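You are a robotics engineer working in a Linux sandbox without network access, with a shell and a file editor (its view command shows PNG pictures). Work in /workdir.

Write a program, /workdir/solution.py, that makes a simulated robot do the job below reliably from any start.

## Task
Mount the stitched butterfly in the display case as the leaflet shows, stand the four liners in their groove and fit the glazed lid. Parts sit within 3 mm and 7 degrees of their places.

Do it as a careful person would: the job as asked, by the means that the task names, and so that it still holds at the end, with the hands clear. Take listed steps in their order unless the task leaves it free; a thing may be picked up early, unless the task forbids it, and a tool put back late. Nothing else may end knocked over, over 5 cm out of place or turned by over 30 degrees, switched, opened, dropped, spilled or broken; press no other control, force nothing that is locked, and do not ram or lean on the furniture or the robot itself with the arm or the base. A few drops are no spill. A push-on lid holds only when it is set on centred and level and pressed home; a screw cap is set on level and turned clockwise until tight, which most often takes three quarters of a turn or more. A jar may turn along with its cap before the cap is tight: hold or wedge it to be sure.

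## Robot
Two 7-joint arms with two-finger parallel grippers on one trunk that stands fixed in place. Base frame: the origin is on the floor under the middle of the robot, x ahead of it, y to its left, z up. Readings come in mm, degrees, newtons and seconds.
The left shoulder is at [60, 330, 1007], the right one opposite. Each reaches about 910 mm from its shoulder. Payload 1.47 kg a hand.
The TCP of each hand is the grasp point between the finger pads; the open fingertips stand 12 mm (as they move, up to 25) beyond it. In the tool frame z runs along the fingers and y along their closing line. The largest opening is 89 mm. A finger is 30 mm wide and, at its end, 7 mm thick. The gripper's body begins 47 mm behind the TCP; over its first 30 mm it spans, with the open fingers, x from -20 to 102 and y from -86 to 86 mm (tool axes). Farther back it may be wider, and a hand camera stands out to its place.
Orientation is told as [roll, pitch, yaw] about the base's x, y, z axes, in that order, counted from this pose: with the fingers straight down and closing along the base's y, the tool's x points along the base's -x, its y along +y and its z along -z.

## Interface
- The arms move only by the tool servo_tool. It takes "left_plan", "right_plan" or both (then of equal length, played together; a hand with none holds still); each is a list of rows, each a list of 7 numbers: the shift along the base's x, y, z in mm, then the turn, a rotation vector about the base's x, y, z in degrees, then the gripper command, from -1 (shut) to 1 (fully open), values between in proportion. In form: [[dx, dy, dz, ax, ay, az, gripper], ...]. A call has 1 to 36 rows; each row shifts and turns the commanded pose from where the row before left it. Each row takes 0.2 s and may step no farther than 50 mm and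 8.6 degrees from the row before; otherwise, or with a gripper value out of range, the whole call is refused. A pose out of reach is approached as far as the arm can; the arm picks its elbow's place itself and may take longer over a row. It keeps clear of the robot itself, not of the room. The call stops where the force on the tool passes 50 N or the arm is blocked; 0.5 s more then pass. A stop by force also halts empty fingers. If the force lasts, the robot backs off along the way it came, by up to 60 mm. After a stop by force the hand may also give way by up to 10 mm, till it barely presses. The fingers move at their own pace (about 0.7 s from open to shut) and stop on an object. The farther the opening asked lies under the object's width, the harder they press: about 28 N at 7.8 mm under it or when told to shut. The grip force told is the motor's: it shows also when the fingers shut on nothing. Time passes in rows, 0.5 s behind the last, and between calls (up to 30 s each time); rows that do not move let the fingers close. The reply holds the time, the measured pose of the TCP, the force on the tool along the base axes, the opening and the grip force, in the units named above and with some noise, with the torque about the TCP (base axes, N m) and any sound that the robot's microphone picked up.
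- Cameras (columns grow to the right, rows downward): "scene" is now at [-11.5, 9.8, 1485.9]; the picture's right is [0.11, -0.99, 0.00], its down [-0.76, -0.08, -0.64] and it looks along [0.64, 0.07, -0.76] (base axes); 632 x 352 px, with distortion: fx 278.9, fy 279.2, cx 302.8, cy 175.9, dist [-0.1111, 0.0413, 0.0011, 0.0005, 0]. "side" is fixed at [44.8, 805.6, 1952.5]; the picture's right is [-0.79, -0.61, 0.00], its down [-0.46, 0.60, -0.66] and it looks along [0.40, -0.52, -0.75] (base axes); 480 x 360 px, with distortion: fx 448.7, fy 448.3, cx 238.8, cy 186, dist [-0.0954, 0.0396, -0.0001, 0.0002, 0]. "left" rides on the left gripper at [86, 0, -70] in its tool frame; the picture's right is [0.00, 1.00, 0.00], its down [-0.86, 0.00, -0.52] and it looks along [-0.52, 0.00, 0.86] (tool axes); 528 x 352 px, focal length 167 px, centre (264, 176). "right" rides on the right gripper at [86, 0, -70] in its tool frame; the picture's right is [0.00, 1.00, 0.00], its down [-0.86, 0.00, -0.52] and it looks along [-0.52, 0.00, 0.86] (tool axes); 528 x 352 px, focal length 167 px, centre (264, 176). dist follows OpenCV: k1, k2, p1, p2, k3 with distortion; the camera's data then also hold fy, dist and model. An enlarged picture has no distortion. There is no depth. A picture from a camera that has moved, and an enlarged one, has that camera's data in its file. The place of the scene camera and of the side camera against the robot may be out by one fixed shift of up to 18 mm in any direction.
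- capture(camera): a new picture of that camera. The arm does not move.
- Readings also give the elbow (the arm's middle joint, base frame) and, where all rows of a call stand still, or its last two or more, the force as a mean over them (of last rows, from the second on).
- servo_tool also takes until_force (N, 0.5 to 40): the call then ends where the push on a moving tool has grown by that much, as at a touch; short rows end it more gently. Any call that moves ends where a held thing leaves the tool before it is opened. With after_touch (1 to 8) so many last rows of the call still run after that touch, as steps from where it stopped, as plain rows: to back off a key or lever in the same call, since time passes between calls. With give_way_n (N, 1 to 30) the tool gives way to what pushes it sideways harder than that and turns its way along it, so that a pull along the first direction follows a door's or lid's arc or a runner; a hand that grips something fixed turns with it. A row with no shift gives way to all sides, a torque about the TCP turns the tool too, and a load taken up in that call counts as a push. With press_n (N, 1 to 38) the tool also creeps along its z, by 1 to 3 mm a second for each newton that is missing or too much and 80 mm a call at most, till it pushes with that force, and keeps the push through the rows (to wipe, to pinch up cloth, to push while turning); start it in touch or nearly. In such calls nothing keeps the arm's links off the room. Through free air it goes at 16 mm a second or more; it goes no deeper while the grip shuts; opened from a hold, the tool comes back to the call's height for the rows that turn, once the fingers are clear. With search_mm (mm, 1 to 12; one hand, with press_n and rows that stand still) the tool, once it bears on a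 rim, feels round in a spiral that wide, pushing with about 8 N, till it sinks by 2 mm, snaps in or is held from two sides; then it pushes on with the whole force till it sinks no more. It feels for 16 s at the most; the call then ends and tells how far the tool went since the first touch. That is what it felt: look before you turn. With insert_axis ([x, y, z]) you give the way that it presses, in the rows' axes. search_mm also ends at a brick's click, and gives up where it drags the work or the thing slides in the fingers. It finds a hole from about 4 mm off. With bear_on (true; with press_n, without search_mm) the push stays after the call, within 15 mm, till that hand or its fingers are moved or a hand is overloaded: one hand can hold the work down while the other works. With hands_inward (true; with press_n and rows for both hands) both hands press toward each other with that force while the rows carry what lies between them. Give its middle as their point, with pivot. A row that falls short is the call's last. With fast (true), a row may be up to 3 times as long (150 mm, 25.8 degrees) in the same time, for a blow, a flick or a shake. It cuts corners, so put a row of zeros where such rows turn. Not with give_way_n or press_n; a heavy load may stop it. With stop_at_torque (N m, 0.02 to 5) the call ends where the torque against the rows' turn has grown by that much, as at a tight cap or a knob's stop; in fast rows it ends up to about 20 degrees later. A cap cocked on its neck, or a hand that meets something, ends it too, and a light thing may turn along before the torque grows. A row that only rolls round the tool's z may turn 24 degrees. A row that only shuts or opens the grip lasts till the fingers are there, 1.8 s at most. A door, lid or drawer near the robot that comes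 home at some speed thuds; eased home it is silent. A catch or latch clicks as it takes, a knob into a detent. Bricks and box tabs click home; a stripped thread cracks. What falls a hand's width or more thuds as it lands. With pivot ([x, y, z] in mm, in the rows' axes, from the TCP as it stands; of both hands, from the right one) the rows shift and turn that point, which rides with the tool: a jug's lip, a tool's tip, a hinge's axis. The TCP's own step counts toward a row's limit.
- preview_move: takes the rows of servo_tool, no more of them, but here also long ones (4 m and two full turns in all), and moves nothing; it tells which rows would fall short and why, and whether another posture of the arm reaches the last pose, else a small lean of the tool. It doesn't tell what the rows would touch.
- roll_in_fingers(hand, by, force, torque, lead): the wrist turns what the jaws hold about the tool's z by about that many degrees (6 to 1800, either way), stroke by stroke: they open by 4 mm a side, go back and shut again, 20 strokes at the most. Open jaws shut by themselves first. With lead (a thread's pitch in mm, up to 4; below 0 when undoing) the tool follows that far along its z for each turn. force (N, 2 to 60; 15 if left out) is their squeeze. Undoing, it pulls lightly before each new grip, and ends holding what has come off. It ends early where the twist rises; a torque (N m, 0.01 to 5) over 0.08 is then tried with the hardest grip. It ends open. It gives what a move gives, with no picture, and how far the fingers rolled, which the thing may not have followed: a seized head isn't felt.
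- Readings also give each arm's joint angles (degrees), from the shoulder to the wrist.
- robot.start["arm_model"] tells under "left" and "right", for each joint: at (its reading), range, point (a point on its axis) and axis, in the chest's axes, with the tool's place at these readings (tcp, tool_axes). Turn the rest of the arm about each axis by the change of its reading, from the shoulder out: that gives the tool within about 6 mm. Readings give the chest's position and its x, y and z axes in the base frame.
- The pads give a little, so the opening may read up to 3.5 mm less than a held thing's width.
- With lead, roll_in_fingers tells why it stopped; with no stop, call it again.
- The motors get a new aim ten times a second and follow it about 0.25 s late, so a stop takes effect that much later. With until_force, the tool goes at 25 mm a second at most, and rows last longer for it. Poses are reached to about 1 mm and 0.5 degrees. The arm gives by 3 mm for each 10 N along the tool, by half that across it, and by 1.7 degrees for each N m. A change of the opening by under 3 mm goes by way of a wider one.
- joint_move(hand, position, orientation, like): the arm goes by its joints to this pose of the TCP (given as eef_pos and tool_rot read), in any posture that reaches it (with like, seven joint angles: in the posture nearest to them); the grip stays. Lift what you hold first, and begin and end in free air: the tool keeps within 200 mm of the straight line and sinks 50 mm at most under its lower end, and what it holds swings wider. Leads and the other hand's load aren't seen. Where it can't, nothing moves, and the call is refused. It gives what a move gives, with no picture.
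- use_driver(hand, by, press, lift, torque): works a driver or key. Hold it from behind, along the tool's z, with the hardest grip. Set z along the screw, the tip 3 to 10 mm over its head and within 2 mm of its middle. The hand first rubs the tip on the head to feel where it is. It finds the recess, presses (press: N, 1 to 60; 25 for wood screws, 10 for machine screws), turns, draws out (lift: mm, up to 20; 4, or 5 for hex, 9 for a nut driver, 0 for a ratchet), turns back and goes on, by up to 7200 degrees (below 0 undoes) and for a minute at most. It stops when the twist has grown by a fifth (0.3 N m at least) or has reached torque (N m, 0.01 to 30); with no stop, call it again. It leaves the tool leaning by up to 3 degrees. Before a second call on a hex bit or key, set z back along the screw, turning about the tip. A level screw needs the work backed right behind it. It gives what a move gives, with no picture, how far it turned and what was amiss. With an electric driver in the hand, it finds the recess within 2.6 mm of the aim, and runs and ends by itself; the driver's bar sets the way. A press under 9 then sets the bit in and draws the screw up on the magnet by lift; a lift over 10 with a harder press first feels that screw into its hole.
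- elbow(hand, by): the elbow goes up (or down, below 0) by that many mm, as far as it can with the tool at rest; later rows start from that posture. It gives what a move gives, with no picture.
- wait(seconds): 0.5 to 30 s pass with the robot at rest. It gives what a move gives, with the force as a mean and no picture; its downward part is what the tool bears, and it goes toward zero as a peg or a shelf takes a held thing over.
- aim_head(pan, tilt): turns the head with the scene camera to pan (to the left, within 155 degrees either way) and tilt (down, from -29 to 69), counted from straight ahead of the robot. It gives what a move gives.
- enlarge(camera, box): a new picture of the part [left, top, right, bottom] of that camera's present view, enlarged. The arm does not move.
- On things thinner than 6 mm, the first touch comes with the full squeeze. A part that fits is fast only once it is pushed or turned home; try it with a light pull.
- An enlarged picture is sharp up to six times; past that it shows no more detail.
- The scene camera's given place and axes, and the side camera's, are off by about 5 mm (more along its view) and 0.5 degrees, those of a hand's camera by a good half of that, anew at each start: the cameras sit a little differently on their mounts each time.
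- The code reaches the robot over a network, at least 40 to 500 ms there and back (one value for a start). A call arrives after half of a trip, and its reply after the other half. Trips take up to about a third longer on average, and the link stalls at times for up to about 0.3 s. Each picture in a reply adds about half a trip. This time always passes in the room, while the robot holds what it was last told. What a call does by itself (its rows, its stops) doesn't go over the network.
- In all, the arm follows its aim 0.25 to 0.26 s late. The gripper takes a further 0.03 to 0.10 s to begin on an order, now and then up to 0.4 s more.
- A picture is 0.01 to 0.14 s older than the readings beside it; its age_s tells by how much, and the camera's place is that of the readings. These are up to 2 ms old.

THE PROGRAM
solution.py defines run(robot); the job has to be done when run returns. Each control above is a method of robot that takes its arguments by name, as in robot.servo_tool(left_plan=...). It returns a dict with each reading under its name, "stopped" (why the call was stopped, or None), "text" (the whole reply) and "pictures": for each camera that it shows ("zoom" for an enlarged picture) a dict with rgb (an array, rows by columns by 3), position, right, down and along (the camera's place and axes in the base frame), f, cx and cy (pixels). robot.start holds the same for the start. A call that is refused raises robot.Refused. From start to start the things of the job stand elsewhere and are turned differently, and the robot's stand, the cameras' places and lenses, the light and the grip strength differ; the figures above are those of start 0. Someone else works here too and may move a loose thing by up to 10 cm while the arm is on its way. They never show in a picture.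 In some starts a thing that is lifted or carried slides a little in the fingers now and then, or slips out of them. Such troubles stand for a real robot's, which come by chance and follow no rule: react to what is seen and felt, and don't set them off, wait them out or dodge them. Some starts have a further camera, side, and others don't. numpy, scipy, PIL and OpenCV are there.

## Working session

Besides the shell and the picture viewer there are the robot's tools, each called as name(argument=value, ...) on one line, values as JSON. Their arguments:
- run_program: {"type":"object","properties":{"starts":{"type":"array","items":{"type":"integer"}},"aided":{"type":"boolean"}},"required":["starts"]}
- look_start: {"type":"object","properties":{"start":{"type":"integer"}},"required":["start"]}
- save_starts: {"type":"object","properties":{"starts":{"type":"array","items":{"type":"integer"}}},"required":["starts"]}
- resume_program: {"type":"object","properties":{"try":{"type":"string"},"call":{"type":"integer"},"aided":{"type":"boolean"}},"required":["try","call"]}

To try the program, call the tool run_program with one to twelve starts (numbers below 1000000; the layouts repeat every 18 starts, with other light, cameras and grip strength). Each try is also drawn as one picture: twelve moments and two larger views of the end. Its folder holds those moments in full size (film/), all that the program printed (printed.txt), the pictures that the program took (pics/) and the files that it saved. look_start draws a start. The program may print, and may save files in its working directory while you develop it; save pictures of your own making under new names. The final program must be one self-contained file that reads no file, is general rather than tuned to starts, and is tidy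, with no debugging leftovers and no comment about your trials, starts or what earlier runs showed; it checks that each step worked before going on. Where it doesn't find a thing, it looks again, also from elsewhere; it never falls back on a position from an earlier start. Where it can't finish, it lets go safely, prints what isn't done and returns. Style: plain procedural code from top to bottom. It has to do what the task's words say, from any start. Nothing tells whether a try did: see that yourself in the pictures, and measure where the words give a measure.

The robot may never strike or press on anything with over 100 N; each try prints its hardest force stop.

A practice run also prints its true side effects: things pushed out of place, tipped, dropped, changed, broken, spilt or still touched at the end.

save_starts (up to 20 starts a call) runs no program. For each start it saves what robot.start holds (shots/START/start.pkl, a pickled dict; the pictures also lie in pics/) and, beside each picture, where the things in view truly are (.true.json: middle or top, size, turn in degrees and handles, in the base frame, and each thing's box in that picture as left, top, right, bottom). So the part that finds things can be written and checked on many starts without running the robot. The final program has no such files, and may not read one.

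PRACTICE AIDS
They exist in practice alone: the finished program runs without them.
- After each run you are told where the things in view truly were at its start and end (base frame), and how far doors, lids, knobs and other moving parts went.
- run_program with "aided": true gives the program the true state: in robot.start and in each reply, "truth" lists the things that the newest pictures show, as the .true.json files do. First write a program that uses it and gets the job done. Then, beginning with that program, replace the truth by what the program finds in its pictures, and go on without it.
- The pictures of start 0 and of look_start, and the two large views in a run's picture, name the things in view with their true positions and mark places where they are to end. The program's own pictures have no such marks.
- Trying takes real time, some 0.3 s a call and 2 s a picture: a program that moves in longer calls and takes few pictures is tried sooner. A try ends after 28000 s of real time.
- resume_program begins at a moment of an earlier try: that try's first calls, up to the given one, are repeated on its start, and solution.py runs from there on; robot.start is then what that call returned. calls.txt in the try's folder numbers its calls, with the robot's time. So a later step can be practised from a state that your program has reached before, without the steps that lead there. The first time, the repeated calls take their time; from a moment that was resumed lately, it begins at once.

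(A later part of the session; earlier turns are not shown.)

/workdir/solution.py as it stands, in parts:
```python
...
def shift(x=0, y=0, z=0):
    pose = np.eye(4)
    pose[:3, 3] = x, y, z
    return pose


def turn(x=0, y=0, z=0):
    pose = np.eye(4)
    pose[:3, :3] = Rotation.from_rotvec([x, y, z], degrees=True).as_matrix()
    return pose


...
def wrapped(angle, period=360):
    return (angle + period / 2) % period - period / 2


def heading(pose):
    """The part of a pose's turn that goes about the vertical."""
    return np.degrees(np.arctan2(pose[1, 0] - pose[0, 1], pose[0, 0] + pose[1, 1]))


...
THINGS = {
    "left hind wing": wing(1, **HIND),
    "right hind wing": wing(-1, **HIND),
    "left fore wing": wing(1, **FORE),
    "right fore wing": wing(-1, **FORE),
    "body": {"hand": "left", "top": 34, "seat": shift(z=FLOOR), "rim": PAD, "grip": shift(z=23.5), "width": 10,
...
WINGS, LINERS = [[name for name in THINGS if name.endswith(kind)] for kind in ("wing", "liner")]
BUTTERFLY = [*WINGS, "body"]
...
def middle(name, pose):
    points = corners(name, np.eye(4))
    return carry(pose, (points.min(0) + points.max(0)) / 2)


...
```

View /workdir/pics/ev.png

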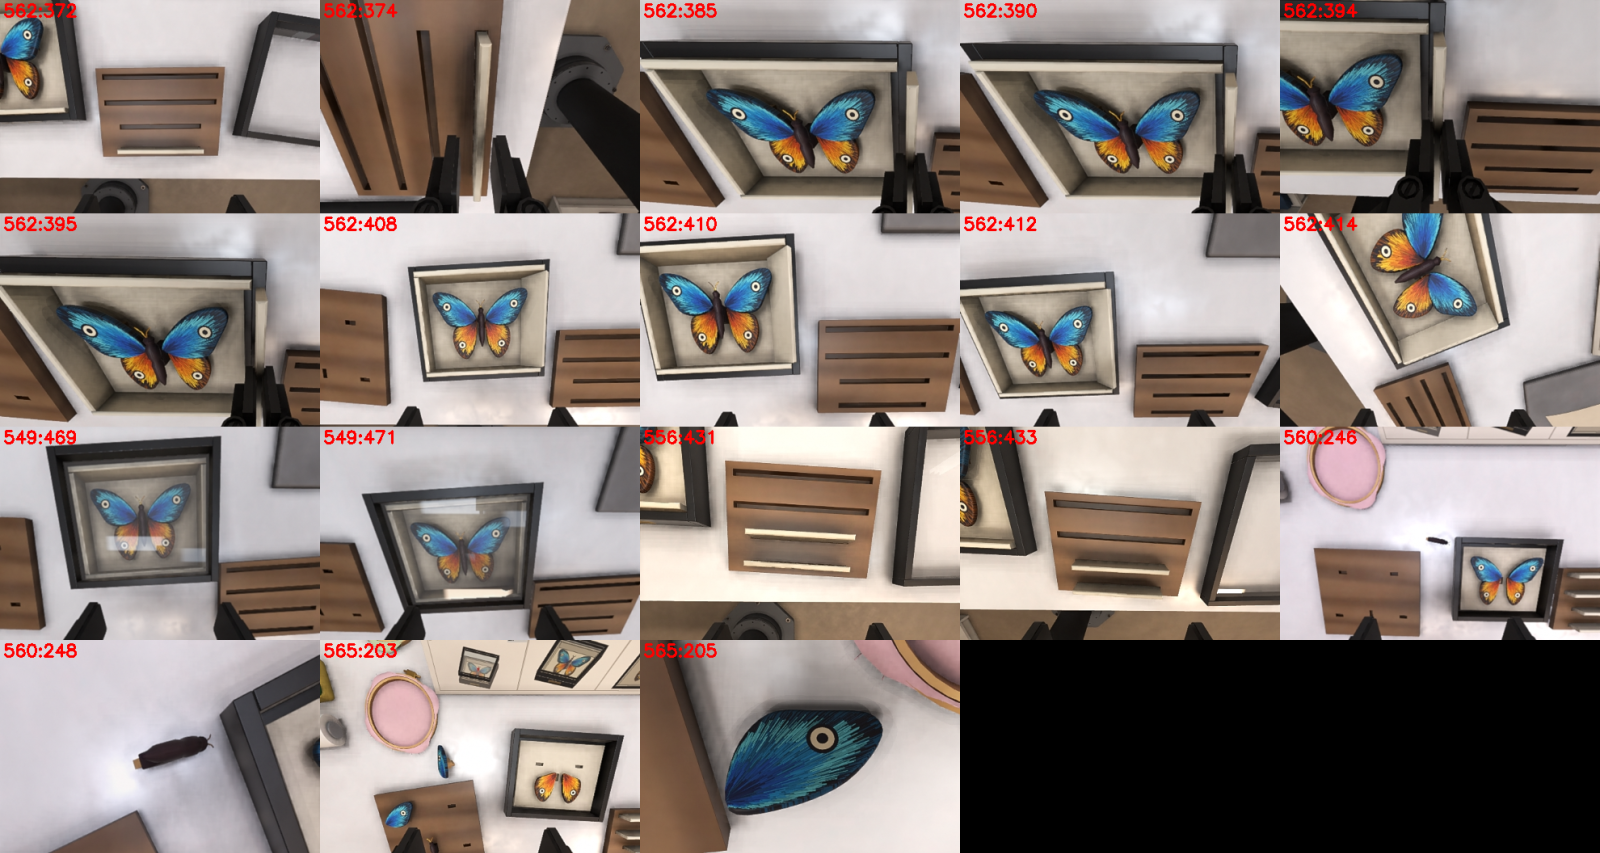

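View /workdir/pics/ends.png

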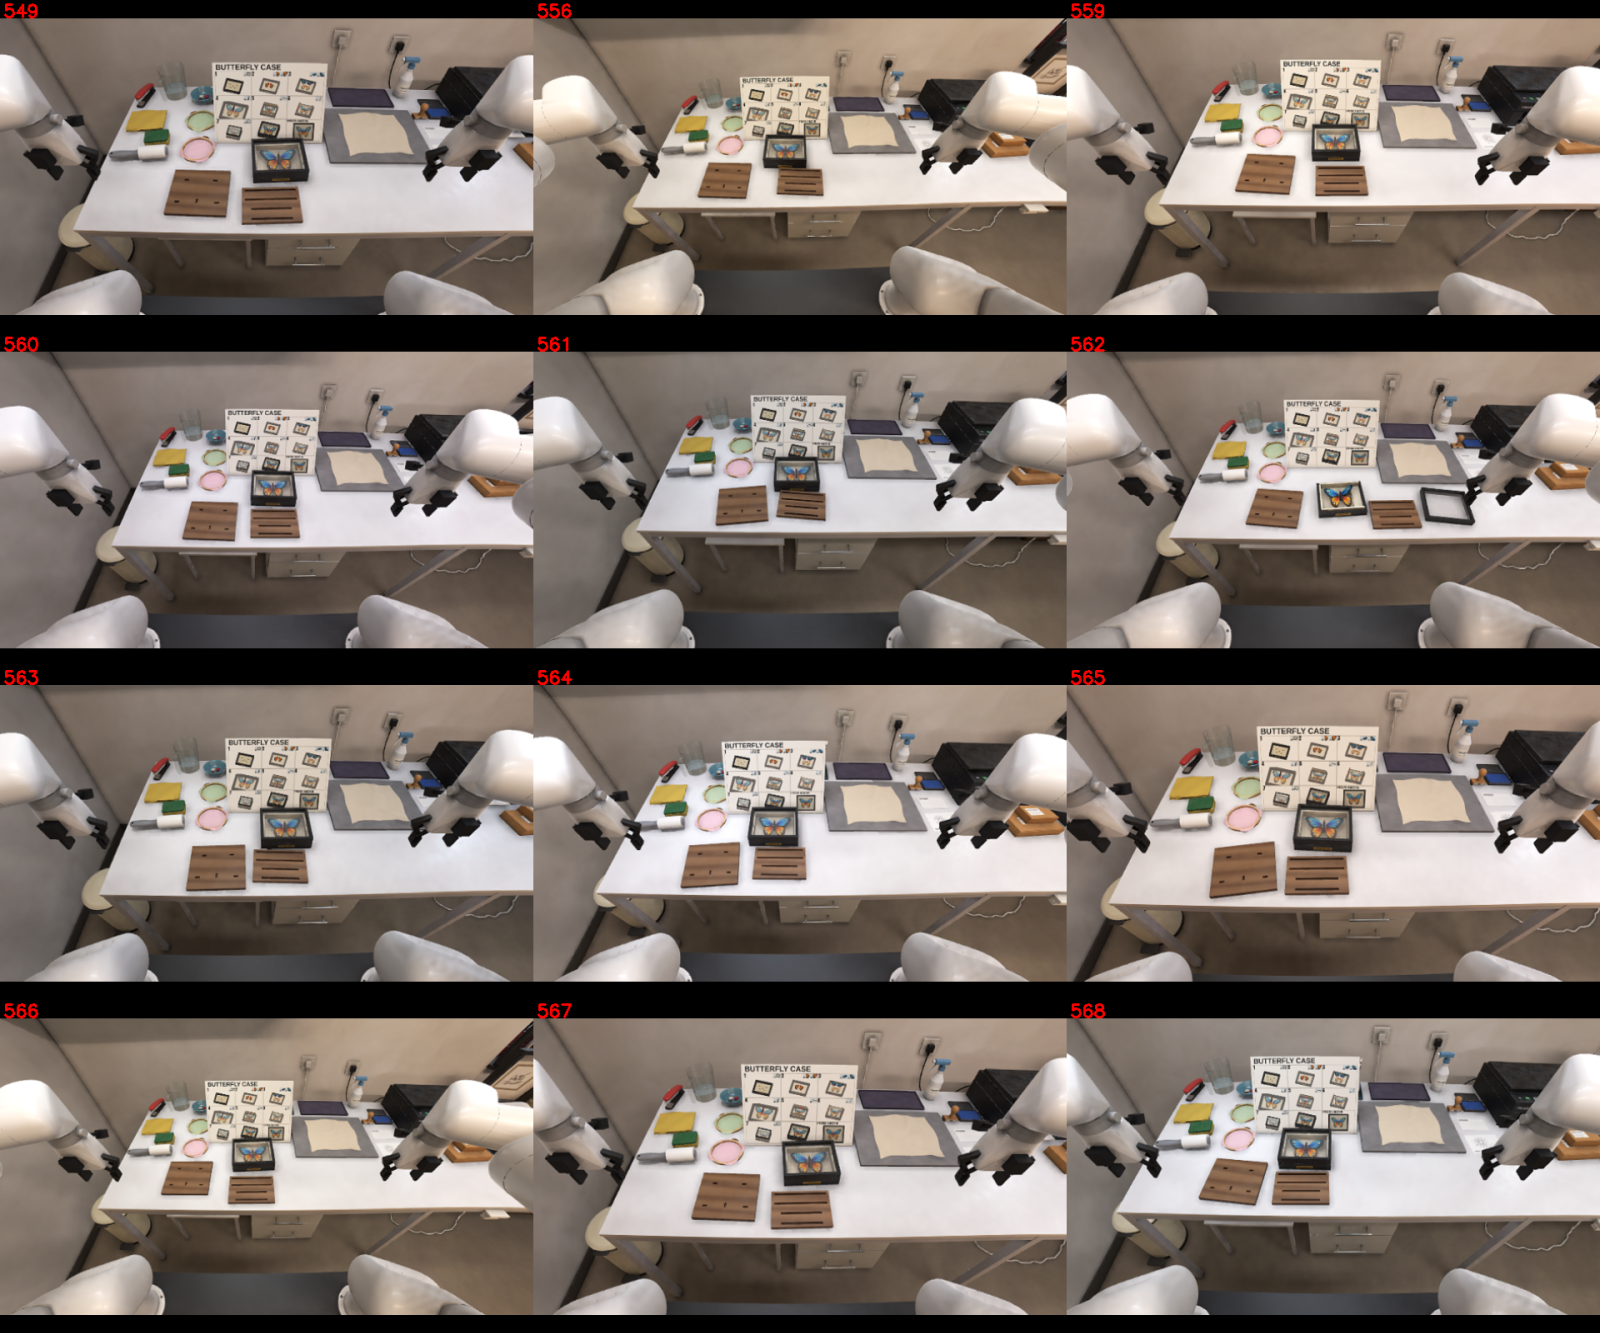

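```bash
cd /workdir/dev; cmp ../solution.py ../runs/043_start568/solution.py && echo same file; grep -c -E "truth|open\(|pickle|imwrite|LOG" ../solution.py; python3 - <<'E'
from lib import *
D={549:"624 -68 -87 603 -44 -86 646 -30 -89 605 -93 -87 649 -103 -87 621 -68 -87 691 -64 -87 557 -71 -87 620 14 3 628 -149 3 624 -67 -88",
556:"676 15 -92 657 41 -92 701 51 -92 656 -9 -92 698 -22 -92 673 15 -92 743 13 -92 610 18 -92 680 97 -2 673 -67 -2 678 16 -92",
559:"736 -54 -90 716 -29 -89 759 -17 -89 716 -78 -90 759 -90 -90 733 -54 -90 802 -53 -90 669 -55 -90 735 28 1 736 -135 0 737 -53 90",
560:"675 -88 -92 656 -62 -92 700 -52 -92 654 -111 -92 697 -125 -92 672 -87 -92 742 -90 -92 608 -85 -92 677 -6 -2 672 -169 -2 675 -87 -92",
561:"730 -27 -90 711 -3 -90 754 10 -90 711 -52 -90 754 -64 -90 727 -27 -90 797 -27 -90 664 -27 -90 730 55 0 731 -109 0 731 -27 -90",
563:"623 -107 -90 603 -82 -89 646 -70 -90 603 -132 -91 647 -143 -90 620 -107 -89 690 -106 -90 556 -107 -90 622 -25 0 624 -189 0 624 -106 -90",
564:"637 63 -91 617 88 -90 660 99 -91 617 38 -91 660 26 -91 634 63 -90 704 62 -91 570 63 -91 637 145 -1 635 -19 -1 637 63 -90",
565:"628 -7 -93 610 19 -93 654 28 -93 607 -30 -93 650 -45 -93 625 -7 -93 695 -10 -93 562 -3 -93 633 75 -3 624 -89 -3 630 -6 87",
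566:"678 -3 -87 656 21 -86 699 35 -87 659 -28 -87 703 -38 -87 675 -3 -86 744 1 -87 611 -6 -87 673 79 3 682 -84 3 678 -3 -87",
567:"625 -72 -87 604 -48 -88 646 -34 -87 606 -98 -87 650 -107 -87 622 -72 -87 691 -68 -87 558 -75 -87 620 10 3 629 -154 3 625 -71 -87",
568:"672 57 -91 653 82 -91 696 93 -92 652 33 -92 695 20 -92 670 57 -91 739 56 -91 606 59 -91 674 139 -1 670 -25 -1 674 57 89"}
N=["left hind wing","left fore wing","right hind wing","right fore wing","body",*LINERS,"lid"]
for s,t in D.items():
    c,*P=np.array(t.split(),float).reshape(-1,3); C=shift(*c[:2],740)@turn(z=c[2])
    e=[(norm(middle(n,C@THINGS[n]['seat'])[:2]-p[:2]),abs(wrapped(heading(C@THINGS[n]['seat'])-p[2],360 if n in BUTTERFLY else 180))) for n,p in zip(N,P)]
    print(s,np.max(e,0),end='; ')
print([round(float(middle(n,C@THINGS[n]['seat'])[2]),1) for n in N])
E
```

```text
same file
0
549 [1. 2.]; 556 [2.24 0.  ]; 559 [1.41 1.  ]; 560 [1.07 0.  ]; 561 [1.39 0.  ]; 563 [1.41 1.  ]; 564 [1.45 1.  ]; 565 [2.24 0.  ]; 566 [0.83 1.  ]; 567 [1. 1.]; 568 [2. 1.]; [755.5, 759.0, 755.5, 759.0, 763.0, 763.0, 763.0, 763.0, 763.0, 786.2]
```

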